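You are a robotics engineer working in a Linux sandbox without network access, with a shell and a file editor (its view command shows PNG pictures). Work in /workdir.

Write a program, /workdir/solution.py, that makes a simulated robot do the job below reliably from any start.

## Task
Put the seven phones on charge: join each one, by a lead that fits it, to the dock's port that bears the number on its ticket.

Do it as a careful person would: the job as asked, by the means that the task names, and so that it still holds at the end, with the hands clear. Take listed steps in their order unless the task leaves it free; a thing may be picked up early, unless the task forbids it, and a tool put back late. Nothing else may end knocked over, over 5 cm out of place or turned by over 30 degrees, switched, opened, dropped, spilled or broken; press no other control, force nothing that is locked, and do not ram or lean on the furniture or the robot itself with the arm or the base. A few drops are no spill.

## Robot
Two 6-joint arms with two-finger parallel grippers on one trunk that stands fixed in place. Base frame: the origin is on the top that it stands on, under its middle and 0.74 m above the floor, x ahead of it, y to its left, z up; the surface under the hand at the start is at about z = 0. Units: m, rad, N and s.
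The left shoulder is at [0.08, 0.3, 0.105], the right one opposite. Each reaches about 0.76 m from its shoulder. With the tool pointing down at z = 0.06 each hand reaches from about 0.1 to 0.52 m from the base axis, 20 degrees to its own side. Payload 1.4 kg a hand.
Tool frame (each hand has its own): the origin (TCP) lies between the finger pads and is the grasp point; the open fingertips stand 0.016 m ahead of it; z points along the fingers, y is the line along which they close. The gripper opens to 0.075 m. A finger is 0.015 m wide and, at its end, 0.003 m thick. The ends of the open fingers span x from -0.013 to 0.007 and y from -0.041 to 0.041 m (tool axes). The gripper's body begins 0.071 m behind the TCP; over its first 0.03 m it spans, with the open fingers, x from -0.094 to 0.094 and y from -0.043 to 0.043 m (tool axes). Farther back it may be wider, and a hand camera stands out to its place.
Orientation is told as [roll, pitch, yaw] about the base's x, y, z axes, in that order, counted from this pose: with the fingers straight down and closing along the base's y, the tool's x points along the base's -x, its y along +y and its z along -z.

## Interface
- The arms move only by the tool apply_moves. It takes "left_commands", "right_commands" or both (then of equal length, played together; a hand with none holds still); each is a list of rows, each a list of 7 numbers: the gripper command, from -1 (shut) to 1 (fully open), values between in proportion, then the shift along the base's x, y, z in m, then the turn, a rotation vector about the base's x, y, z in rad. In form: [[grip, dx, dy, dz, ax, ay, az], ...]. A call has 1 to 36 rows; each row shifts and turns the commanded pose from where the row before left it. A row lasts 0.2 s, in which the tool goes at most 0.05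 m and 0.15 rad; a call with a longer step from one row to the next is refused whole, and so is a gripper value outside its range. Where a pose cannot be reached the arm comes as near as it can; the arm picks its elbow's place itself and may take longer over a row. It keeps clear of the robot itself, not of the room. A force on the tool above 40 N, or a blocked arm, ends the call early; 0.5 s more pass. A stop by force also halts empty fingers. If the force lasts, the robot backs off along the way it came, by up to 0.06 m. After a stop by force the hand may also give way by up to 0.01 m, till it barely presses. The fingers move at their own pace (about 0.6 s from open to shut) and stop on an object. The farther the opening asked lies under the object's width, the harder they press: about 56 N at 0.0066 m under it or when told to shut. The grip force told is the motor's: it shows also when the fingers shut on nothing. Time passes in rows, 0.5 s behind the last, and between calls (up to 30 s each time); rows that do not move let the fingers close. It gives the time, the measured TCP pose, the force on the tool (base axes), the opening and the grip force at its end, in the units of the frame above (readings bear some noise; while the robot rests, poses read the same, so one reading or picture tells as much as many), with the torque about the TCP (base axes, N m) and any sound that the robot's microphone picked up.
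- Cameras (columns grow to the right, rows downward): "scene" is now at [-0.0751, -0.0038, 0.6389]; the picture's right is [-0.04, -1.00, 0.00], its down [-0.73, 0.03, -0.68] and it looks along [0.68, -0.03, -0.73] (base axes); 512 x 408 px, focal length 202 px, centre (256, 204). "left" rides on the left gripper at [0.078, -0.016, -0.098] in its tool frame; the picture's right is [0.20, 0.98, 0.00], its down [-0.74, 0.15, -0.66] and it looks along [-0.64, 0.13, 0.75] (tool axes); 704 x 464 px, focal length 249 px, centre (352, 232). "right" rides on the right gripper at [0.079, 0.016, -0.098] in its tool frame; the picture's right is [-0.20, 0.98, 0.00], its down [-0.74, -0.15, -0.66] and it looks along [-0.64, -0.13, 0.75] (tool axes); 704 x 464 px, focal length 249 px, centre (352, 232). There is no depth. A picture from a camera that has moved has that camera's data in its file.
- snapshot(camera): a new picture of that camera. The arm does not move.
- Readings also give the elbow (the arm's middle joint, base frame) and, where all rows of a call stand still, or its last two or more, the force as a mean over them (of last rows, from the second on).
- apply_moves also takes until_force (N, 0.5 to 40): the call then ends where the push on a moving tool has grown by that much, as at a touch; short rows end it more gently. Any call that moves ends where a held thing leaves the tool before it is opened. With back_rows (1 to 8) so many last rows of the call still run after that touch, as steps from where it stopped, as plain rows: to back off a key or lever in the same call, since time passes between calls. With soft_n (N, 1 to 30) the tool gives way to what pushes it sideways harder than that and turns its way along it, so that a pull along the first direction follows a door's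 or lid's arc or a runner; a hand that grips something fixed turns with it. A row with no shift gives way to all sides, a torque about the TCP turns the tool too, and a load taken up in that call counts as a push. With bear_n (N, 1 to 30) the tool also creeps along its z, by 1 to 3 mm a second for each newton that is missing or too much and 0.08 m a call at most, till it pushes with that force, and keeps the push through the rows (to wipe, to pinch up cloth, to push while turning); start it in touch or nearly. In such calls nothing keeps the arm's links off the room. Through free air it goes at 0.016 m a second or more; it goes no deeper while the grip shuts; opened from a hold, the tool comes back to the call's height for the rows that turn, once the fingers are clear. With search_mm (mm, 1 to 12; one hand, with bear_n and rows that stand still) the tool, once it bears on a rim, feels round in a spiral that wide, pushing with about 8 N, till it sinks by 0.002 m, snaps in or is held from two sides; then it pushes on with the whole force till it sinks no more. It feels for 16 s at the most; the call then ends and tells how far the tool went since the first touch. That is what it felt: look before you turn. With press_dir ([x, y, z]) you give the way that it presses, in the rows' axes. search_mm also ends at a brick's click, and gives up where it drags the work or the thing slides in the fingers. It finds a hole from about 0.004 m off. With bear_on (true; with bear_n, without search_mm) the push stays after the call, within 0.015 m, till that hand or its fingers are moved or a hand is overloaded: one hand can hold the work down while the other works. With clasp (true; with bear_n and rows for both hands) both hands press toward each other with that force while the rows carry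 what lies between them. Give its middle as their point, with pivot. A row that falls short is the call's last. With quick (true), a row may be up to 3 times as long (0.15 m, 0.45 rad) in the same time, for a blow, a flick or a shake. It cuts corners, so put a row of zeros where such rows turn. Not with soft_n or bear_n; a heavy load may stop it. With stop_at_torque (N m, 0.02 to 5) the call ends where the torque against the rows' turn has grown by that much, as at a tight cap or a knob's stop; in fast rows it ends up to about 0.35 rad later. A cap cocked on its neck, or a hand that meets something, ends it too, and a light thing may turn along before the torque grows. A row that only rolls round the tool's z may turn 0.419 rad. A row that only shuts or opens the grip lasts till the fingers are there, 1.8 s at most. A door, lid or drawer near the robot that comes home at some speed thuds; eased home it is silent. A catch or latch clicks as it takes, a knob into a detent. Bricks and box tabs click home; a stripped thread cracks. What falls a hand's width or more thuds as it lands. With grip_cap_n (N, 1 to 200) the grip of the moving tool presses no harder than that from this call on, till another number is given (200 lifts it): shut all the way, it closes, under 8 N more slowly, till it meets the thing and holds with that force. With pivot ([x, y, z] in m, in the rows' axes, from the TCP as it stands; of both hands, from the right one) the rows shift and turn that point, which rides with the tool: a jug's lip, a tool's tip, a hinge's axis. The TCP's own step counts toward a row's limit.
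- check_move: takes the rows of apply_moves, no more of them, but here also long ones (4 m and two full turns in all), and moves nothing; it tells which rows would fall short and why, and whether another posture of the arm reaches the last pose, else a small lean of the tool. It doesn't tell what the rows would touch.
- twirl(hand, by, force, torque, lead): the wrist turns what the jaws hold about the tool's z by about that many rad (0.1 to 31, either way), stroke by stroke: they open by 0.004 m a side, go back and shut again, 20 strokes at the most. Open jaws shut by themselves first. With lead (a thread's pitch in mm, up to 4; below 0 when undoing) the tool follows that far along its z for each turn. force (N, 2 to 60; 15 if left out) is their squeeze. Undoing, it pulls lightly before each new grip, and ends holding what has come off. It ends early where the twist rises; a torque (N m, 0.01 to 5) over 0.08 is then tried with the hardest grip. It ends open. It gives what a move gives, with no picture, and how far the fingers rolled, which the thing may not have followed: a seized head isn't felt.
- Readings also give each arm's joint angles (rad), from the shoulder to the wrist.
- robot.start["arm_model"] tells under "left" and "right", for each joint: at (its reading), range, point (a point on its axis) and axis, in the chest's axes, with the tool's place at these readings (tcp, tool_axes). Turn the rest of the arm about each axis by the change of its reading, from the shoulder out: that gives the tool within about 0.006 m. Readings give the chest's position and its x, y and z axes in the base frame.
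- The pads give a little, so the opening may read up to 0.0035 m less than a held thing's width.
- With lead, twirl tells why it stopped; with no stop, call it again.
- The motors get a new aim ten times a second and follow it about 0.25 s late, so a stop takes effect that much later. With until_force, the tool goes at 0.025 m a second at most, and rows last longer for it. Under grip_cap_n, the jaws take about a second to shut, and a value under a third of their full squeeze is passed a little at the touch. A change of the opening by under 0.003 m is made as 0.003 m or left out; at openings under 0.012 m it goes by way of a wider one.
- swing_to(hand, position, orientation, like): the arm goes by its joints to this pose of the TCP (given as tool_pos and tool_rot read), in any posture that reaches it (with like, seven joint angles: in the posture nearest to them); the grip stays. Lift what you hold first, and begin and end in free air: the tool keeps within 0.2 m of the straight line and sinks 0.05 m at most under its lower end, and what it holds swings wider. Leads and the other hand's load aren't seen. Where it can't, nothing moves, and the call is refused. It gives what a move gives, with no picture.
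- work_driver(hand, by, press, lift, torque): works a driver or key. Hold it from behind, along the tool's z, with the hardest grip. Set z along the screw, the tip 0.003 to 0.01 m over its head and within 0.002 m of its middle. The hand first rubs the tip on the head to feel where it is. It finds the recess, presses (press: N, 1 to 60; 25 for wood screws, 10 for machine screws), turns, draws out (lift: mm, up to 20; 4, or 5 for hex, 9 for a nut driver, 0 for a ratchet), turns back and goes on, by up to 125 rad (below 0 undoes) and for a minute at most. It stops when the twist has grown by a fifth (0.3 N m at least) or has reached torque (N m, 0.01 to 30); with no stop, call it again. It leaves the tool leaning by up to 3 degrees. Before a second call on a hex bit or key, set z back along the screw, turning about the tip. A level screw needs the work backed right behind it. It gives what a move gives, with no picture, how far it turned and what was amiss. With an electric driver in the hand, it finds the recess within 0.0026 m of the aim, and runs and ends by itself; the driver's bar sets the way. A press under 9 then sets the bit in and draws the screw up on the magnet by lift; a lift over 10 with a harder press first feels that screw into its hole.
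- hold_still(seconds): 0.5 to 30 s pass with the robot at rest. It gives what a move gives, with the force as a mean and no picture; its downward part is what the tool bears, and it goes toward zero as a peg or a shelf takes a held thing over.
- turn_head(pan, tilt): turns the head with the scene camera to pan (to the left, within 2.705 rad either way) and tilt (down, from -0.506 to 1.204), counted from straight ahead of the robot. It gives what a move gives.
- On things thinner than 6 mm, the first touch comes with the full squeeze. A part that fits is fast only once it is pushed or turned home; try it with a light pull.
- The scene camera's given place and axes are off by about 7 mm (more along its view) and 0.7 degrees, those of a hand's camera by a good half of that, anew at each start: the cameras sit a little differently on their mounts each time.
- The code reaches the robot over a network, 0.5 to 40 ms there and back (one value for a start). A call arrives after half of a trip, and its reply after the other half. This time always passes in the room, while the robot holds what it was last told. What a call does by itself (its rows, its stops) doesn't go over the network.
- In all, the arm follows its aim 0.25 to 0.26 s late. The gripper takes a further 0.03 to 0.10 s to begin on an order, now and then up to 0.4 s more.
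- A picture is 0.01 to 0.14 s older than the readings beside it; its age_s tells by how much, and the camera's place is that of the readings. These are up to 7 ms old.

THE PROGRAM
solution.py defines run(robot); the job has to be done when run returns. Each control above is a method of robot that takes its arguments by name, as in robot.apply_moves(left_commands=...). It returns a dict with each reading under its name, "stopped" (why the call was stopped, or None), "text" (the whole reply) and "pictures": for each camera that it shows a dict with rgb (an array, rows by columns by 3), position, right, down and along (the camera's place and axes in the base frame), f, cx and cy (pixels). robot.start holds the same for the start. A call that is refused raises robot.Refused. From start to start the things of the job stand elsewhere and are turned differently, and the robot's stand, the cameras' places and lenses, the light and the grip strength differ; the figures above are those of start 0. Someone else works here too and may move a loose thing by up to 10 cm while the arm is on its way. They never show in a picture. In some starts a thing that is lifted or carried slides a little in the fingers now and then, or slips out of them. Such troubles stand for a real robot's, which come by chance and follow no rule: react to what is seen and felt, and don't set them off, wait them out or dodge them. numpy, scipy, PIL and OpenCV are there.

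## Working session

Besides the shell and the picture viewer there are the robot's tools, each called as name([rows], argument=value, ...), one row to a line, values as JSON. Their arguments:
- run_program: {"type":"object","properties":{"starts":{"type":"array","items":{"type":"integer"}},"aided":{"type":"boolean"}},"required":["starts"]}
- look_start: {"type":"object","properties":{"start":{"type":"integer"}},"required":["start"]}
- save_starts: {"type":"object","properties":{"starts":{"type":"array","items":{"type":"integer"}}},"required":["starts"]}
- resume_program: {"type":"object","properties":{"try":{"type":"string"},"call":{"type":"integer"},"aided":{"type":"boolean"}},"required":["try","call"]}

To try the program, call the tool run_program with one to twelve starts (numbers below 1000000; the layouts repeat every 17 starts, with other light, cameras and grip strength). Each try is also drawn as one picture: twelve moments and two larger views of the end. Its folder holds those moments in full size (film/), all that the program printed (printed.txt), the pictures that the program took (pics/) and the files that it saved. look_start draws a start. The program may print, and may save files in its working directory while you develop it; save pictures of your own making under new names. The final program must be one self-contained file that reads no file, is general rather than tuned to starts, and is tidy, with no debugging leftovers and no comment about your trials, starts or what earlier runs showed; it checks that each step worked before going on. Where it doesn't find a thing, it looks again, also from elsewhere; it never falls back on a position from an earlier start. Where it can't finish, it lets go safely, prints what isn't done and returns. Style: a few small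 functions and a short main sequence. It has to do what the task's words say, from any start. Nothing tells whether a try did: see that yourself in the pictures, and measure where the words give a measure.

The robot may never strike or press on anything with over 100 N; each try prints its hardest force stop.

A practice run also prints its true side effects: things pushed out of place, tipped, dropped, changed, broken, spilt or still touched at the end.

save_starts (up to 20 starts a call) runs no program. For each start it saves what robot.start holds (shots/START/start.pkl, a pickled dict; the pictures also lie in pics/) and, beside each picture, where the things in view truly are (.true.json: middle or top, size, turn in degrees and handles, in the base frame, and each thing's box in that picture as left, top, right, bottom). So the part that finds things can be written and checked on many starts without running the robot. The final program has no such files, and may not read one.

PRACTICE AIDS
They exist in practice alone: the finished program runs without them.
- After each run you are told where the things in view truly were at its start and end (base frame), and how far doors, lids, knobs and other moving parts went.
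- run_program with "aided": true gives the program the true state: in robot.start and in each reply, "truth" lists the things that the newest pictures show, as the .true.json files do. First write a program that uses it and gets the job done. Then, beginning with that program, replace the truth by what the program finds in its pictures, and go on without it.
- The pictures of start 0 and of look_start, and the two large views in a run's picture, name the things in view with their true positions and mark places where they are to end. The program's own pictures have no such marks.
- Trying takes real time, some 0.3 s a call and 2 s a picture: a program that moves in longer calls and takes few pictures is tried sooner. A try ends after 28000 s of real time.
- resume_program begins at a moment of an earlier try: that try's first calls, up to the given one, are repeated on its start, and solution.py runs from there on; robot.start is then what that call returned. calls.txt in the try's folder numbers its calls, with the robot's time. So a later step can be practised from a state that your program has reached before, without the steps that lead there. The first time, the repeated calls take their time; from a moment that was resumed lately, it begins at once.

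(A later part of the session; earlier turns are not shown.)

View /workdir/tmp/scene0.png

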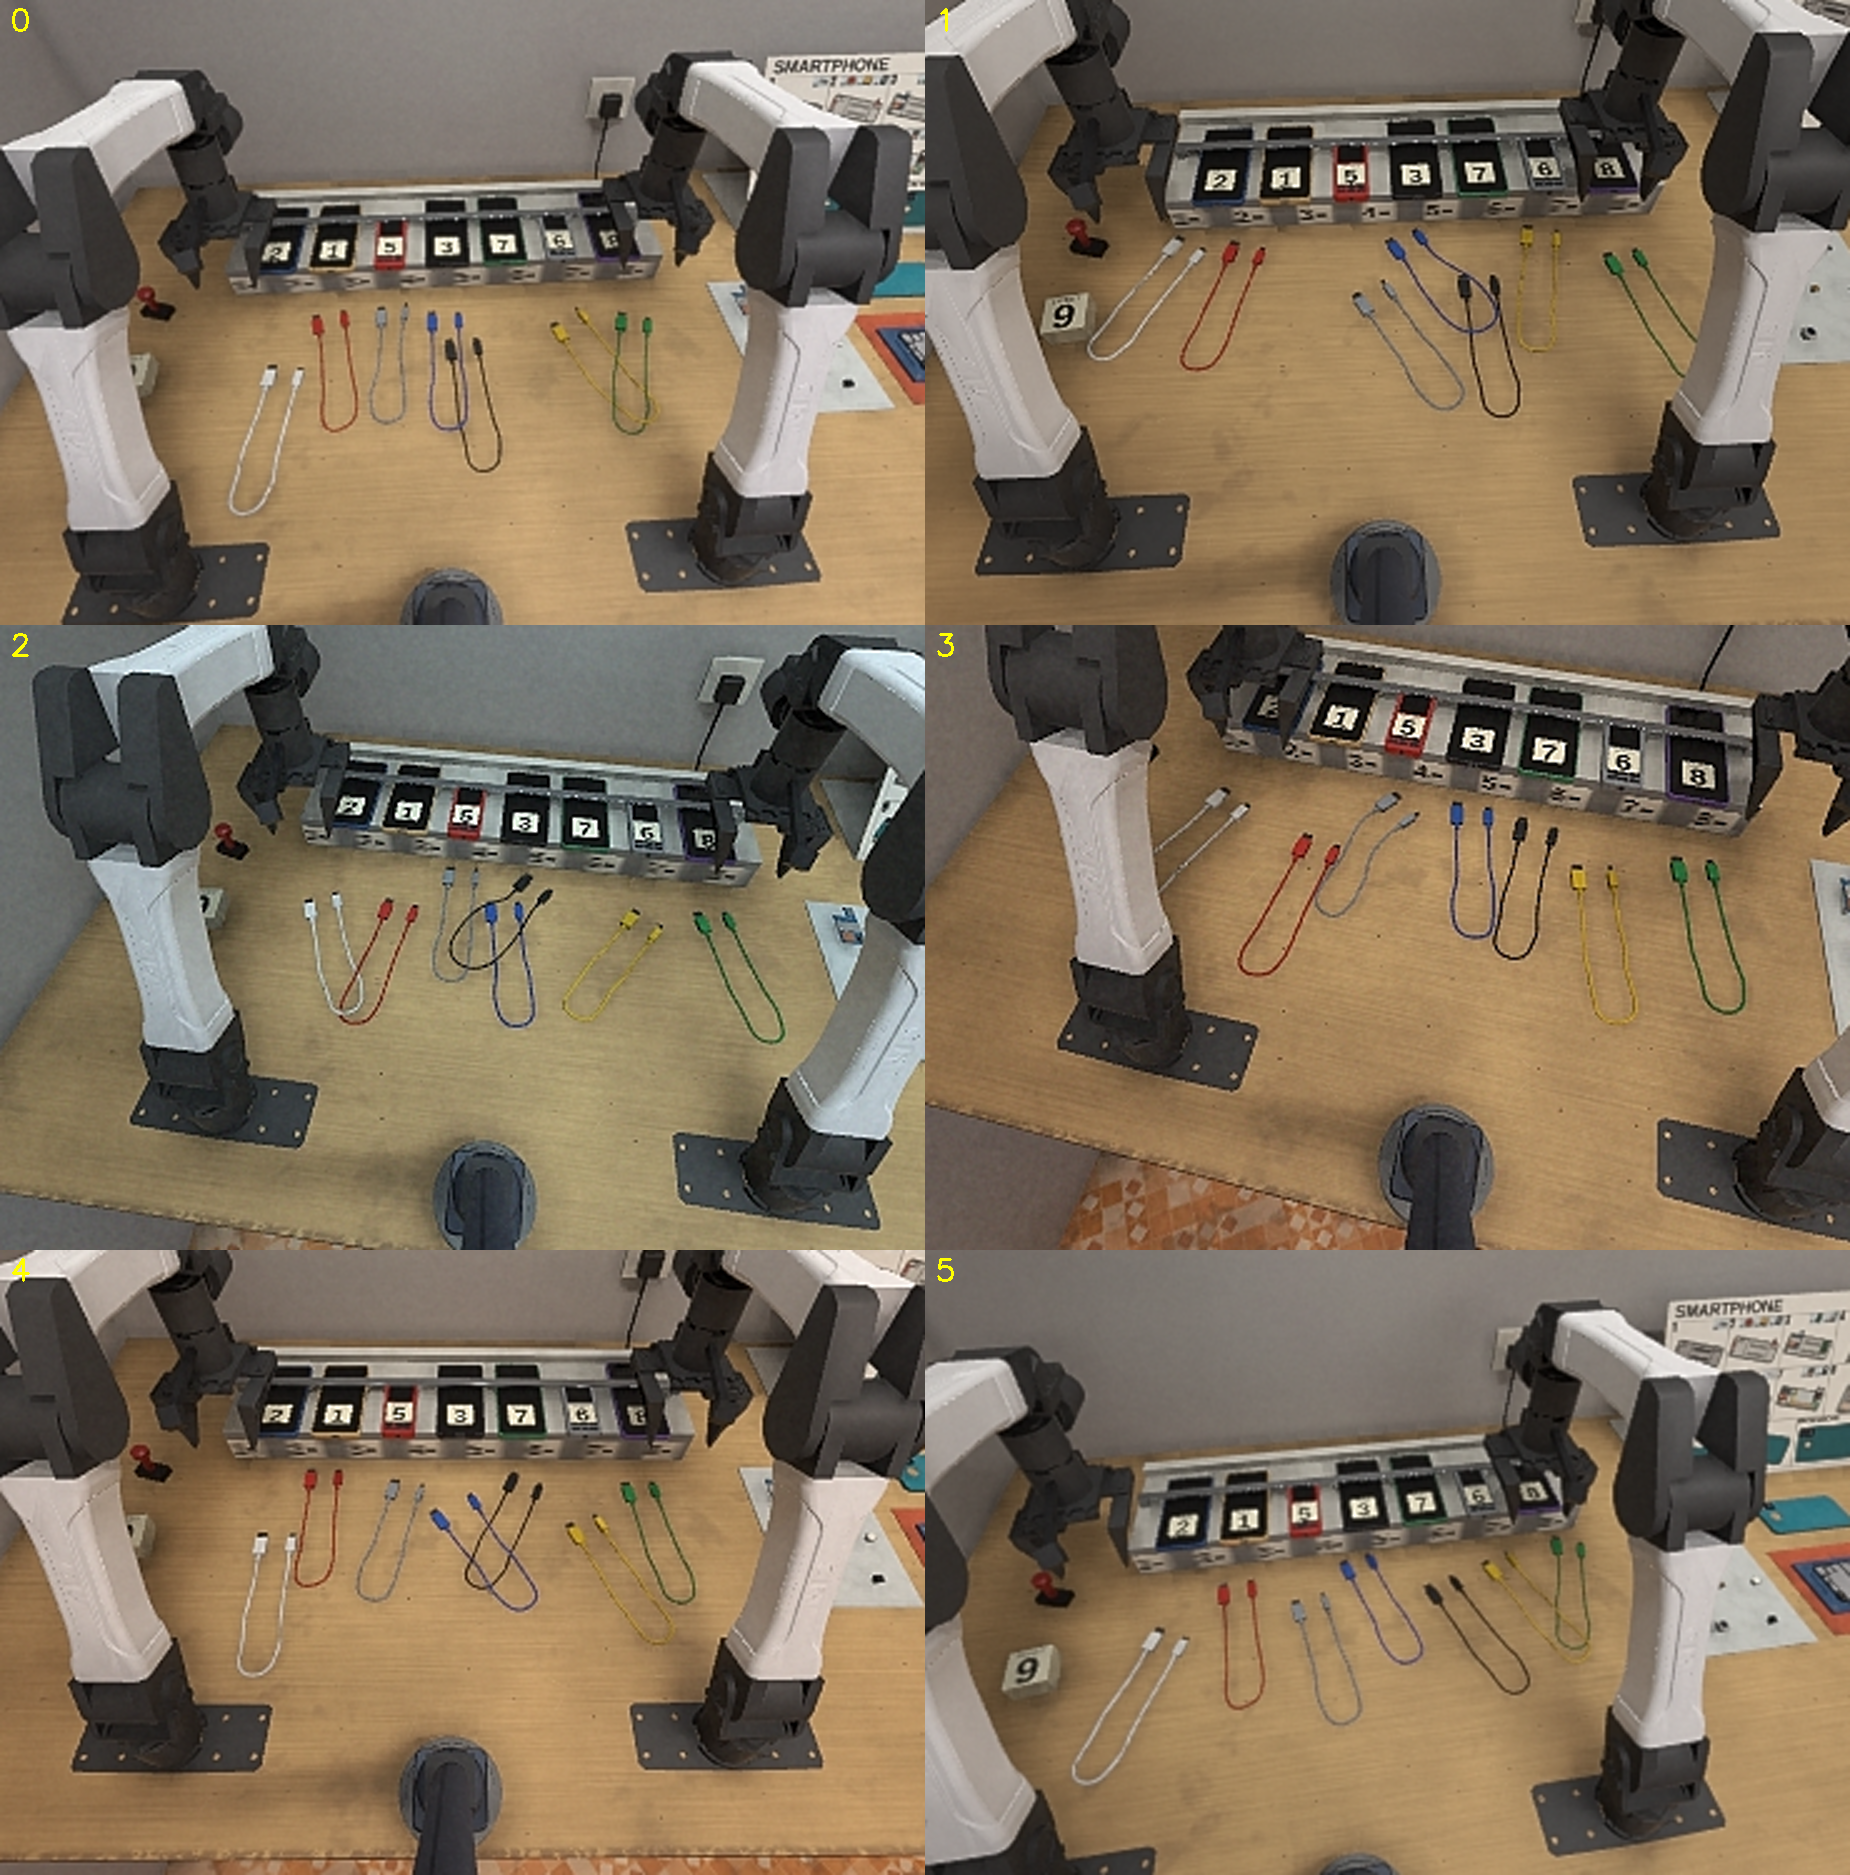

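View /workdir/tmp/hand0.png

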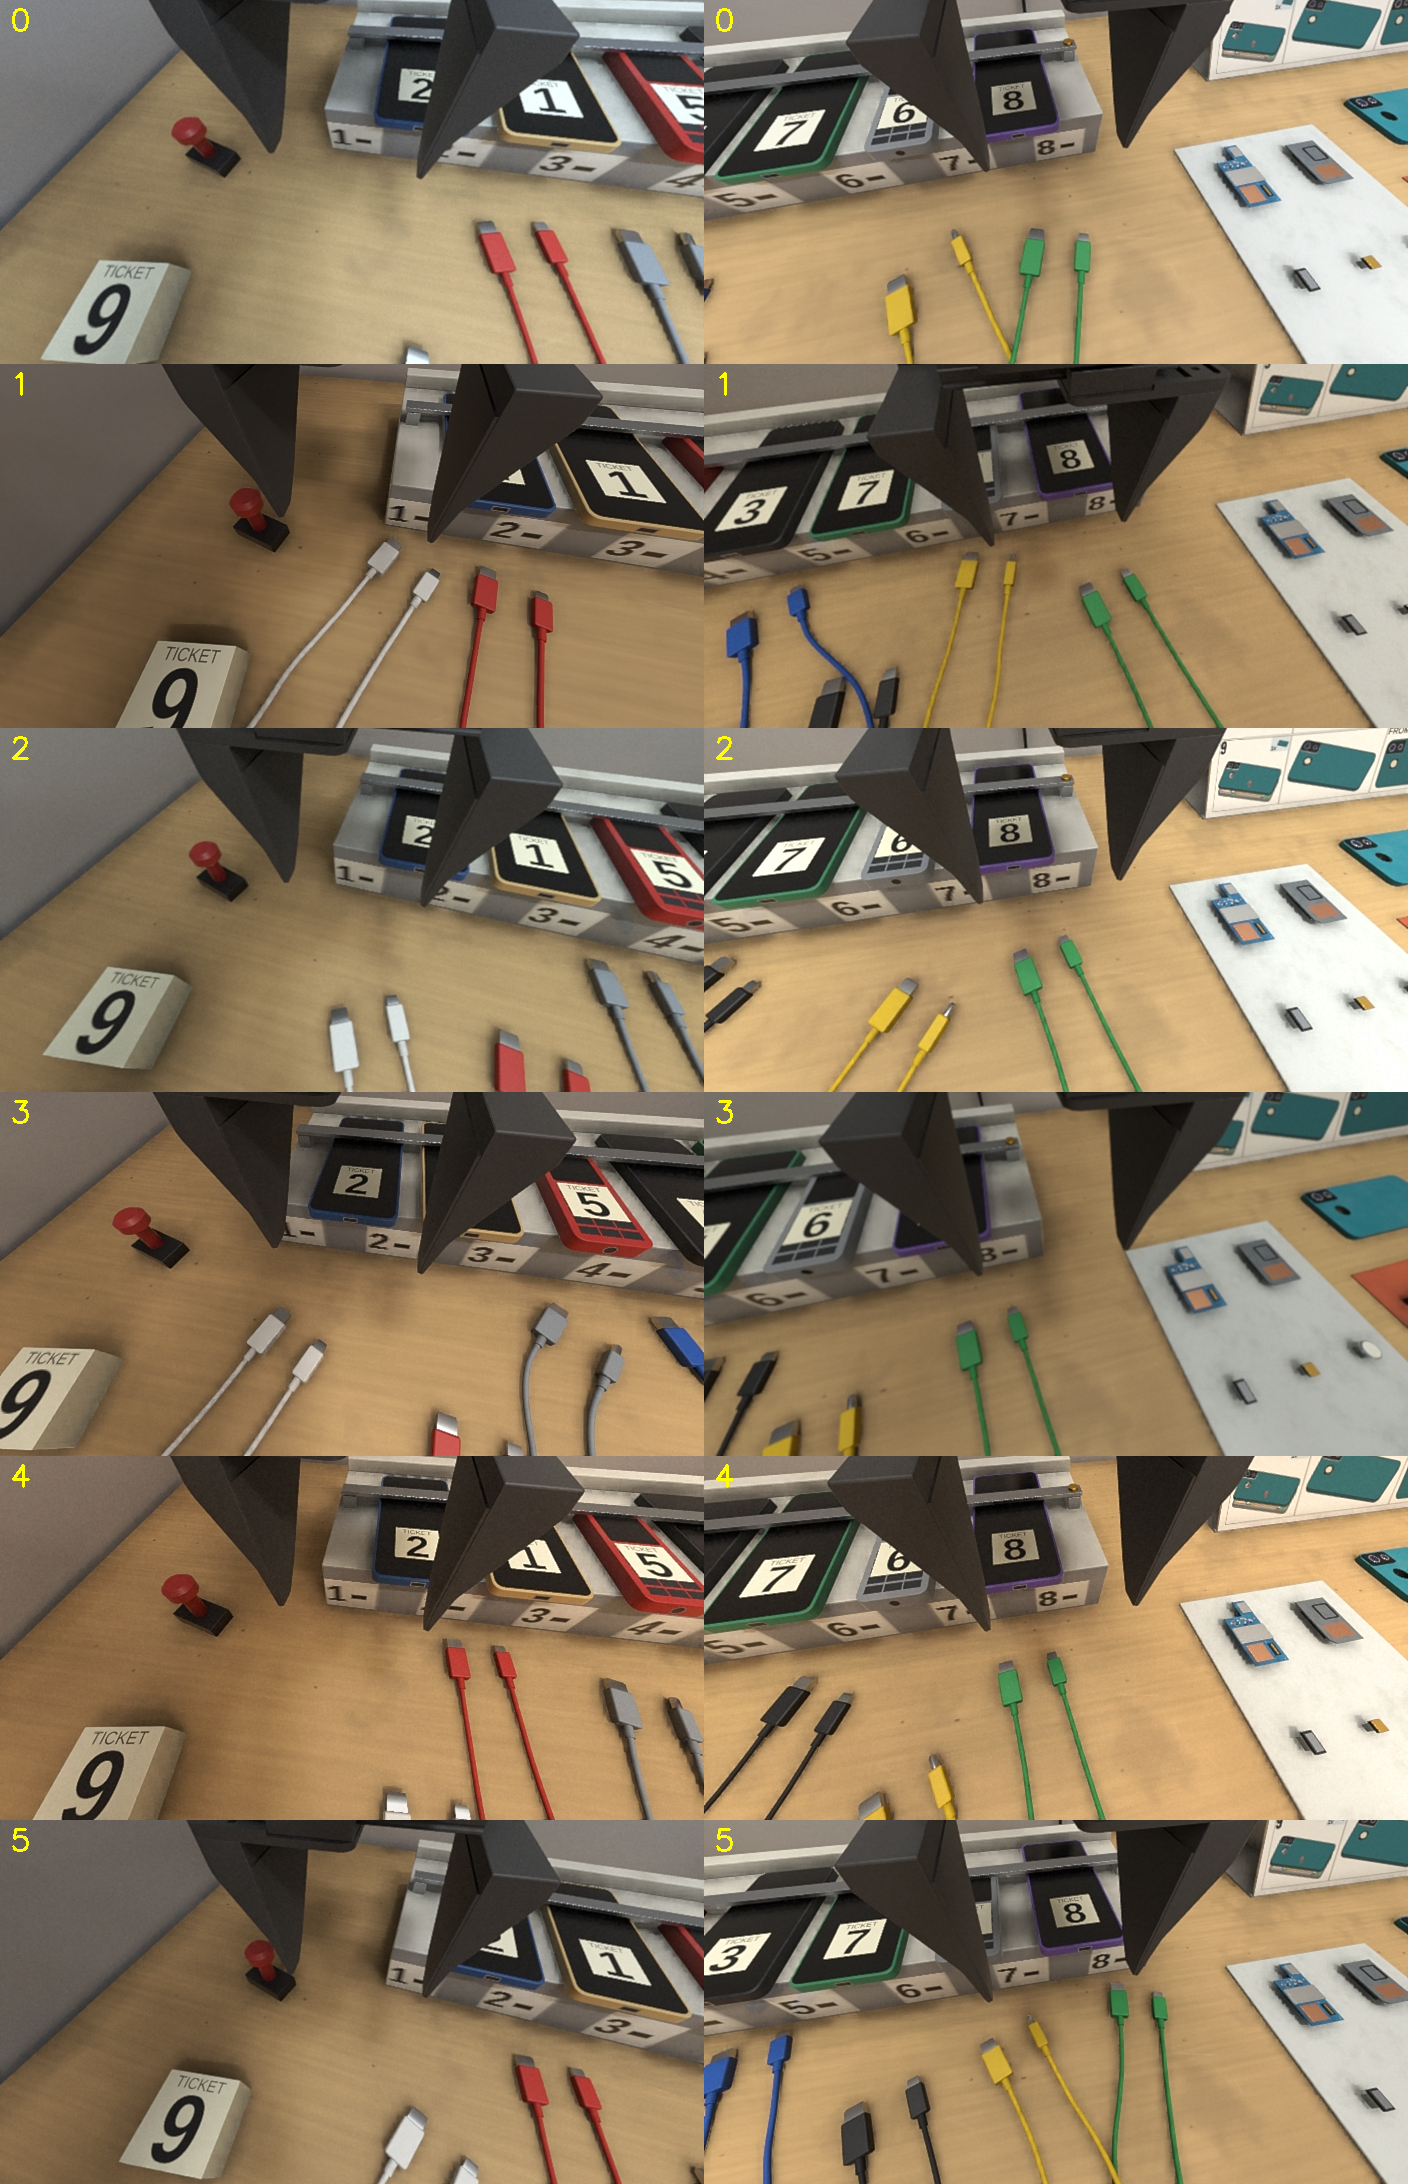

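```bash
cd /workdir && cat > tmp/mont2.py <<'E'
import pickle, numpy as np, cv2, json
S=[pickle.load(open(f'shots/{i}/start.pkl','rb')) for i in range(17)]
def mont(ims,c):
    while len(ims)%c: ims.append(np.zeros_like(ims[0]))
    return np.vstack([np.hstack(ims[i:i+c]) for i in range(0,len(ims),c)])
ims=[]
for i in range(6,17):
    p=S[i]['pictures']['scene']
    xs=np.arange(0.66,0.08,-0.0015); ys=np.arange(0.45,-0.45,-0.0015)
    X,Y=np.meshgrid(xs,ys,indexing='ij')
    P=np.stack([X,Y,0*X+0.003],-1)-p['position']
    z=P@p['along']; u=P@p['right']/z*p['f']+p['cx']; v=P@p['down']/z*p['f']+p['cy']
    im=cv2.remap(p['rgb'][...,::-1].copy(),u.astype('f'),v.astype('f'),cv2.INTER_CUBIC)
    cv2.putText(im,str(i),(10,30),0,1,(0,255,255),2)
    ims.append(im)
cv2.imwrite('tmp/scene1.png',mont(ims,3))
names=set()
for i in range(17):
    t=json.load(open(f'shots/{i}/pics/000_scene.true.json'))['things']
    print(i,' '.join(f"{x['name'].split()[0]}({x['centre'][0]:.2f},{x['centre'][1]:.2f},{x['centre'][2]*1000:.0f},{x['yaw']+90:.0f},{x['tilt']})" for x in t if 'wide' in x['name']))
    names|={(x['name'],str(x.get('size'))) for x in t}
print(sorted(names))
E
python3 tmp/mont2.py
```

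```text
0 white(0.31,0.24,4,-5,90) red(0.39,0.19,4,15,90) grey(0.40,0.10,4,2,90) blue(0.39,0.02,4,0,90) black(0.34,-0.01,4,6,90) yellow(0.36,-0.17,4,19,90)
1 white(0.43,0.28,4,-29,90) red(0.41,0.20,4,-14,90) grey(0.32,0.02,4,29,90) blue(0.41,-0.03,4,28,90) black(0.34,-0.12,4,1,90) yellow(0.42,-0.21,4,-14,90)
2 white(0.33,0.29,4,26,90) red(0.35,0.18,4,-6,90) grey(0.42,0.10,4,1,90) blue(0.36,0.03,4,10,90) black(0.42,-0.02,4,-33,90) yellow(0.38,-0.17,4,-34,90)
3 white(0.37,0.36,4,-24,90) red(0.33,0.23,4,-7,90) grey(0.42,0.14,4,-38,90) blue(0.42,0.05,4,10,90) black(0.41,-0.03,4,-2,90)
4 white(0.30,0.26,4,2,90) red(0.42,0.21,4,3,90) grey(0.40,0.09,4,-12,90) blue(0.35,0.02,4,34,89) black(0.41,-0.09,4,-24,90) yellow(0.32,-0.17,4,24,90)
5 white(0.34,0.24,4,-23,90) red(0.40,0.15,4,6,90) grey(0.36,0.05,4,12,90) blue(0.42,-0.03,4,18,90) black(0.36,-0.14,4,21,90) yellow(0.39,-0.24,4,23,90)
6 white(0.32,0.21,4,4,90) red(0.41,0.19,4,-6,90) grey(0.42,0.06,4,-2,90) blue(0.35,-0.01,5,-37,87) black(0.35,-0.08,4,-6,90) yellow(0.41,-0.18,4,9,90)
7 white(0.36,0.24,4,11,90) red(0.37,0.15,4,15,90) grey(0.35,0.03,4,-8,90) blue(0.39,-0.05,4,18,90) black(0.40,-0.13,4,24,90)
8 white(0.37,0.37,4,15,90) red(0.36,0.29,4,12,90) grey(0.35,0.19,4,11,90) blue(0.43,0.10,4,-24,90) black(0.36,0.01,4,12,90) yellow(0.40,-0.10,4,14,90)
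9 white(0.35,0.20,4,4,90) red(0.36,0.08,4,-19,90) grey(0.43,0.09,4,-14,90) blue(0.36,-0.10,4,-18,90) black(0.41,-0.19,4,18,90)
10 white(0.32,0.25,4,36,90) red(0.35,0.17,4,29,90) grey(0.42,0.06,4,12,90) blue(0.33,0.04,7,35,93) black(0.42,-0.06,4,14,90) yellow(0.37,-0.18,4,-17,90)
11 white(0.38,0.29,4,3,90) red(0.43,0.21,4,-9,90) grey(0.39,0.11,4,-15,90) blue(0.36,-0.00,4,-2,90) black(0.43,-0.06,4,-23,90) yellow(0.35,-0.18,4,-27,90)
12 white(0.28,0.16,4,1,90) red(0.42,0.22,4,-33,90) grey(0.36,0.03,4,-4,90) blue(0.42,0.02,4,-7,90) black(0.36,-0.06,4,-12,90) yellow(0.38,-0.19,4,10,90)
13 white(0.35,0.38,4,9,90) red(0.35,0.29,4,-22,90) grey(0.41,0.24,4,21,90) blue(0.36,0.10,4,17,90) black(0.37,0.01,4,-15,90)
14 white(0.37,0.31,4,-20,90) red(0.31,0.21,4,12,90) grey(0.43,0.17,4,-10,90) blue(0.34,0.04,4,25,90) black(0.39,-0.04,4,21,90) yellow(0.39,-0.13,4,21,90)
15 white(0.39,0.29,4,-10,90) red(0.43,0.19,4,-13,90) grey(0.40,0.10,4,2,90) blue(0.40,0.01,4,40,90) black(0.39,-0.06,4,7,90)
16 white(0.35,0.25,4,-27,90) red(0.43,0.21,4,-32,90) grey(0.40,0.08,4,14,90) blue(0.35,0.03,4,3,90) black(0.41,-0.06,4,-10,90) yellow(0.41,-0.15,4,-29,90)
[('black dock lead', 'None'), ('black slim plug', '[0.012, 0.007, 0.028]'), ('black wide plug', '[0.016, 0.008, 0.035]'), ('blue dock lead', 'None'), ('blue slim plug', '[0.012, 0.007, 0.028]'), ('blue wide plug', '[0.016, 0.008, 0.035]'), ('grey dock lead', 'None'), ('grey round plug', '[0.009, 0.009, 0.032]'), ('grey wide plug', '[0.016, 0.008, 0.035]'), ('red dock lead', 'None'), ('red slim plug', '[0.012, 0.007, 0.028]'), ('red wide plug', '[0.016, 0.008, 0.035]'), ('white dock lead', 'None'), ('white slim plug', '[0.012, 0.007, 0.028]'), ('white wide plug', '[0.016, 0.008, 0.035]'), ('yellow dock lead', 'None'), ('yellow round plug', '[0.009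, 0.009, 0.032]'), ('yellow wide plug', '[0.016, 0.008, 0.035]')]
```

View /workdir/tmp/scene1.png

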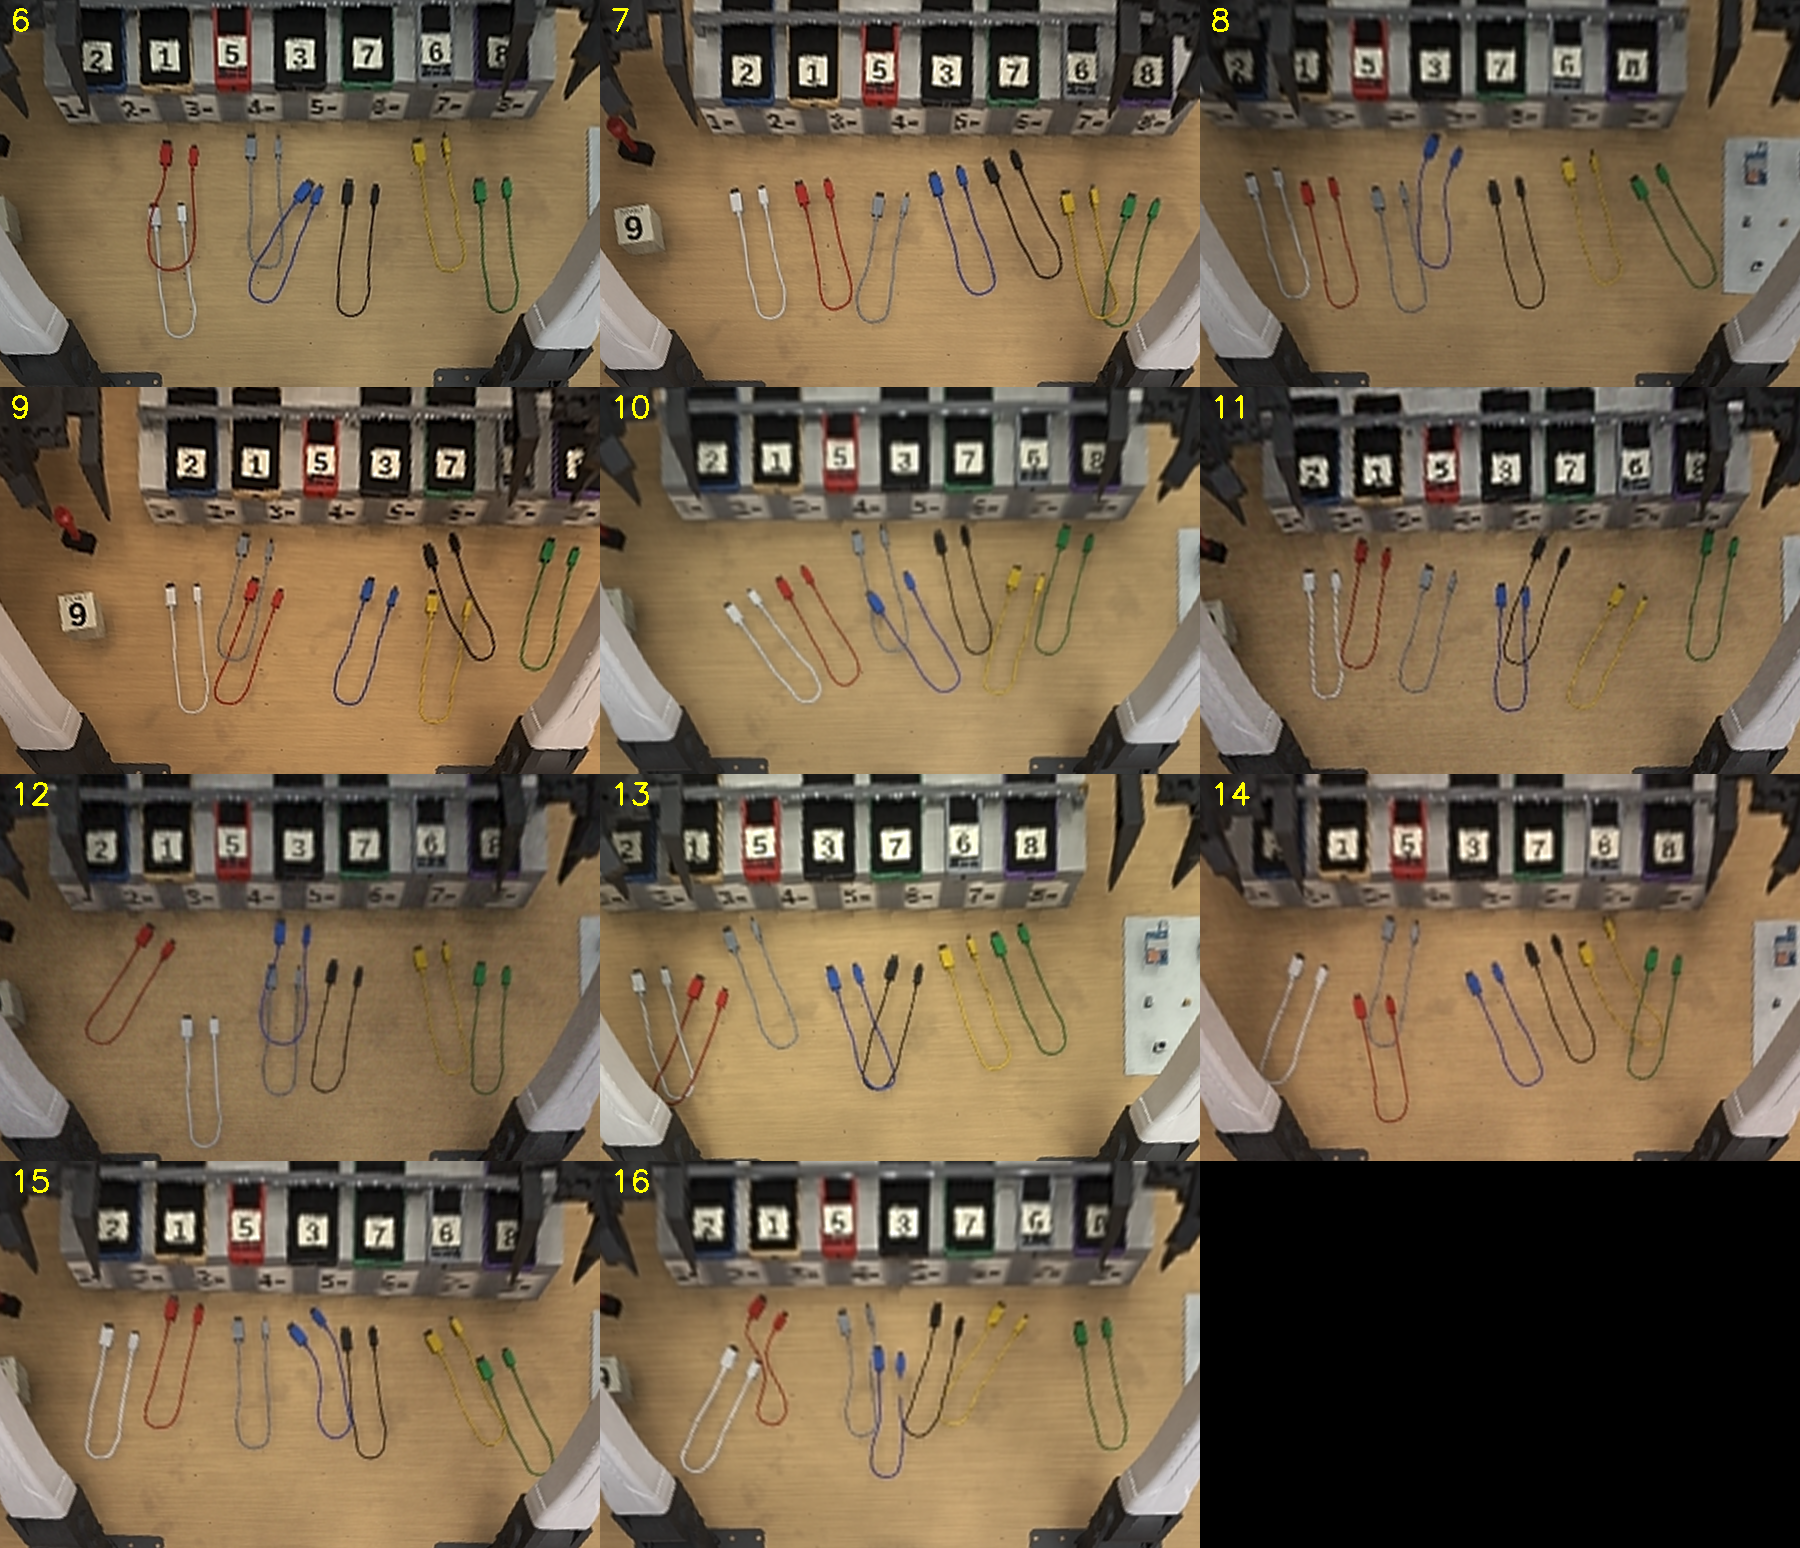

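```bash
cd /workdir && cat > solution.py <<'E'
import numpy as np, pickle, time, os
from scipy.spatial.transform import Rotation as Rot
R0=np.diag([-1.,1,-1])
LOG=[]
def run(robot):
    print(os.getcwd(), [m for m in dir(robot) if not m.startswith('_')])
    st={'r':robot.start}
    def call(name,**k):
        t=time.time(); r=getattr(robot,name)(**k); dt=time.time()-t
        print('---',name,round(dt,2),list(r.get('pictures',{}).keys()), type(r.get('pictures')))
        print(r['text'] if len(LOG)<4 else (r.get('t'),r.get('left_tool_pos'),r.get('left_tool_rot'),r.get('right_tool_pos'),r.get('right_tool_rot'),r['stopped']))
        rr={a:b for a,b in r.items() if a!='pictures'}
        if name=='snapshot': rr['pictures']={c:dict(p) for c,p in r['pictures'].items()}
        LOG.append((name,k,rr))
        return r
    cmd={h:(np.array(robot.start[h+'_tool_pos']),Rot.from_euler('xyz',robot.start[h+'_tool_rot'])) for h in ('left','right')}
    def go(**tg):
        n=1
        d={}
        for h,(p,e) in tg.items():
            R=Rot.from_euler('xyz',e)
            d[h]=(np.array(p)-cmd[h][0],(R*cmd[h][1].inv()).as_rotvec())
            n=max(n,int(np.ceil(max(np.linalg.norm(d[h][0])/0.035,np.linalg.norm(d[h][1])/0.12))))
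            cmd[h]=(np.array(p),R)
        print('goal',tg)
        return call('apply_moves',**{h+'_commands':[[1,*(d[h][0]/n),*(d[h][1]/n)]]*n for h in d})
    for y,z,x,pit,yaw in [(0.3,0.10,0.40,0,0),(0.22,0.06,0.42,0,0),(0.14,0.06,0.43,-0.4,0),(0.26,0.05,0.43,-0.5,0),(0.14,0.12,0.46,0,0),(0.2,0.12,0.34,0.4,0)]:
        go(left=((x,y,z),(0,pit,yaw)),right=((x,-y,z),(0,pit,-yaw)))
        call('snapshot',camera='left'); call('snapshot',camera='right')
    call('hold_still',seconds=2)
    for i in range(3): call('apply_moves',left_commands=[[1,0,0,0,0,0,0]])
    for ax in range(3):
        for s in (1,-1):
            for i in range(6):
                row=[1,0,0,0,0,0,0]; row[1+ax]=0.002*s
                print(row)
                call('apply_moves',left_commands=[row],right_commands=[row])
    call('check_move',left_commands=[[1,0.1,-0.3,-0.1,0,0,0]])
    print(LOG[-1][2])
    pickle.dump(LOG,open('log.pkl','wb'))
E
```

```text
(no output)
```

run_program(starts=[0], aided=true)

```text
start 0: the program ran to its end; ended at 39 s after 59 calls; force stops 0; side effects: none; picture: runs/003_start0/film.png
truly, at the start (base frame, m): white dock lead middle [0.201, 0.233, 0.002]; white wide plug middle [0.306, 0.244, 0.004], turned -95.0 degrees; white slim plug middle [0.303, 0.205, 0.004], turned -95.0 degrees; red dock lead middle [0.295, 0.15, 0.002]; red wide plug middle [0.392, 0.191, 0.004], turned -75.0 degrees; red slim plug middle [0.402, 0.152, 0.004], turned -78.0 degrees; grey dock lead middle [0.301, 0.078, 0.002]; grey wide plug middle [0.402, 0.095, 0.004], turned -88.0 degrees; grey round plug middle [0.409, 0.058, 0.005], turned -96.0 degrees; blue dock lead middle [0.285, -0.004, 0.003]; blue wide plug middle [0.389, 0.017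, 0.004], turned -90.0 degrees; blue slim plug middle [0.39, -0.023, 0.004], turned -90.0 degrees; black dock lead middle [0.235, -0.04, 0.002]; black wide plug middle [0.336, -0.009, 0.004], turned -84.0 degrees; yellow dock lead middle [0.279, -0.236, 0.003]; yellow wide plug middle [0.359, -0.172, 0.004], turned -71.0 degrees
truly, at the end (base frame, m): white dock lead middle [0.201, 0.233, 0.002]; white wide plug middle [0.306, 0.244, 0.004], turned -95.0 degrees; white slim plug middle [0.303, 0.205, 0.004], turned -95.0 degrees; red dock lead middle [0.295, 0.15, 0.002]; red wide plug middle [0.392, 0.191, 0.004], turned -75.0 degrees; red slim plug middle [0.402, 0.152, 0.004], turned -78.0 degrees; grey dock lead middle [0.301, 0.078, 0.002]; grey wide plug middle [0.402, 0.095, 0.004], turned -88.0 degrees; grey round plug middle [0.409, 0.058, 0.005], turned -96.0 degrees; blue dock lead middle [0.285, -0.004, 0.003]; blue wide plug middle [0.389, 0.017, 0.004], turned -90.0 degrees; blue slim plug middle [0.39, -0.023, 0.004], turned -90.0 degrees; black dock lead middle [0.235, -0.04, 0.002]; black wide plug middle [0.336, -0.009, 0.004], turned -84.0 degrees; black slim plug middle [0.341, -0.049, 0.004], turned -84.0 degrees; yellow dock lead middle [0.279, -0.236, 0.003]
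s': [[0.283, 0.246, 0.004], [0.133, 0.254, 0.002], [0.13, 0.225, 0.002], [0.283, 0.206, 0.004]], 'top_z': 0.004}, {'name': 'white wide plug', 'centre': [0.306, 0.244, 0.004], 'size': [0.016, 0.008, 0.035], 'yaw': -95.0, 'tilt': 90, 'foot_top_z': [0.0, 0.008]}, {'name': 'white slim plug', 'centre': [0.303, 0.205, 0.004], 'size': [0.012, 0.007, 0.028], 'yaw': -95.0, 'tilt': 90, 'foot_top_z': [0.0, 0.007]}, {'name': 'red dock lead', 'centre': [0.295, 0.15, 0.002], 'corners': [[0.382, 0.148, 0.004], [0.369, 0.185, 0.004], [0.225, 0.155, 0.002], [0.235, 0.122, 0.002]], 'top_z': 0.004}, {'name': 'red wide plug', 'centre': [0.392, 0.191, 0.004], 'size': [0.016, 0.008, 0.035], 'yaw': -75.0, 'tilt': 90, 'foot_top_z': [0.0, 0.008]}, {'name': 'red slim plug', 'centre': [0.402, 0.152, 0.004], 'size': [0.012, 0.007, 0.028], 'yaw': -78.0, 'tilt': 90, 'foot_top_z': [0.0, 0.007]}, {'name': 'grey dock lead', 'centre': [0.301, 0.078, 0.002], 'corners': [[0.388, 0.061, 0.005], [0.379, 0.094, 0.004], [0.235, 0.091, 0.002], [0.237, 0.059, 0.002]], 'top_z': 0.005}, {'name': 'grey wide plug', 'centre': [0.402, 0.095, 0.004], 'size': [0.016, 0.008, 0.035], 'yaw': -88.0, 'tilt': 90, 'foot_top_z': [0.0, 0.008]}, {'name': 'grey round plug', 'centre': [0.409, 0.058, 0.005], 'size': [0.009, 0.009, 0.032], 'yaw': -96.0, 'tilt': 90, 'foot_top_z': [0.0, 0.009]}, {'name': 'blue dock lead', 'centre': [0.285, -0.004, 0.003], 'corners': [[0.37, -0.023, 0.004], [0.366, 0.017, 0.004], [0.221, 0.012, 0.004], [0.22, -0.021, 0.005]], 'top_z': 0.005}, {'name': 'blue wide plug', 'centre': [0.389, 0.017, 0.004], 'size': [0.016, 0.008, 0.035], 'yaw': -90.0, 'tilt': 90, 'foot_top_z': [0.0, 0.008]}, {'name': 'blue slim plug', 'centre': [0.39, -0.023, 0.004], 'size': [0.012, 0.007, 0.028], 'yaw': -90.0, 'tilt': 90, 'foot_top_z':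 [0.0, 0.007]}, {'name': 'black dock lead', 'centre': [0.235, -0.04, 0.002], 'corners': [[0.321, -0.051, 0.004], [0.313, -0.011, 0.004], [0.165, -0.032, 0.002], [0.167, -0.061, 0.002]], 'top_z': 0.004}, {'name': 'black wide plug', 'centre': [0.336, -0.009, 0.004], 'size': [0.016, 0.008, 0.035], 'yaw': -84.0, 'tilt': 90, 'foot_top_z': [0.0, 0.008]}, {'name': 'black slim plug', 'centre': [0.341, -0.049, 0.004], 'size': [0.012, 0.007, 0.028], 'yaw': -84.0, 'tilt': 90, 'foot_top_z': [0.0, 0.007]}, {'name': 'yellow dock lead', 'centre': [0.279, -0.236, 0.003], 'corners': [[0.369, -0.222, 0.005], [0.337, -0.18, 0.004], [0.212, -0.252, 0.006], [0.226, -0.281, 0.004]], 'top_z': 0.006}]}
```

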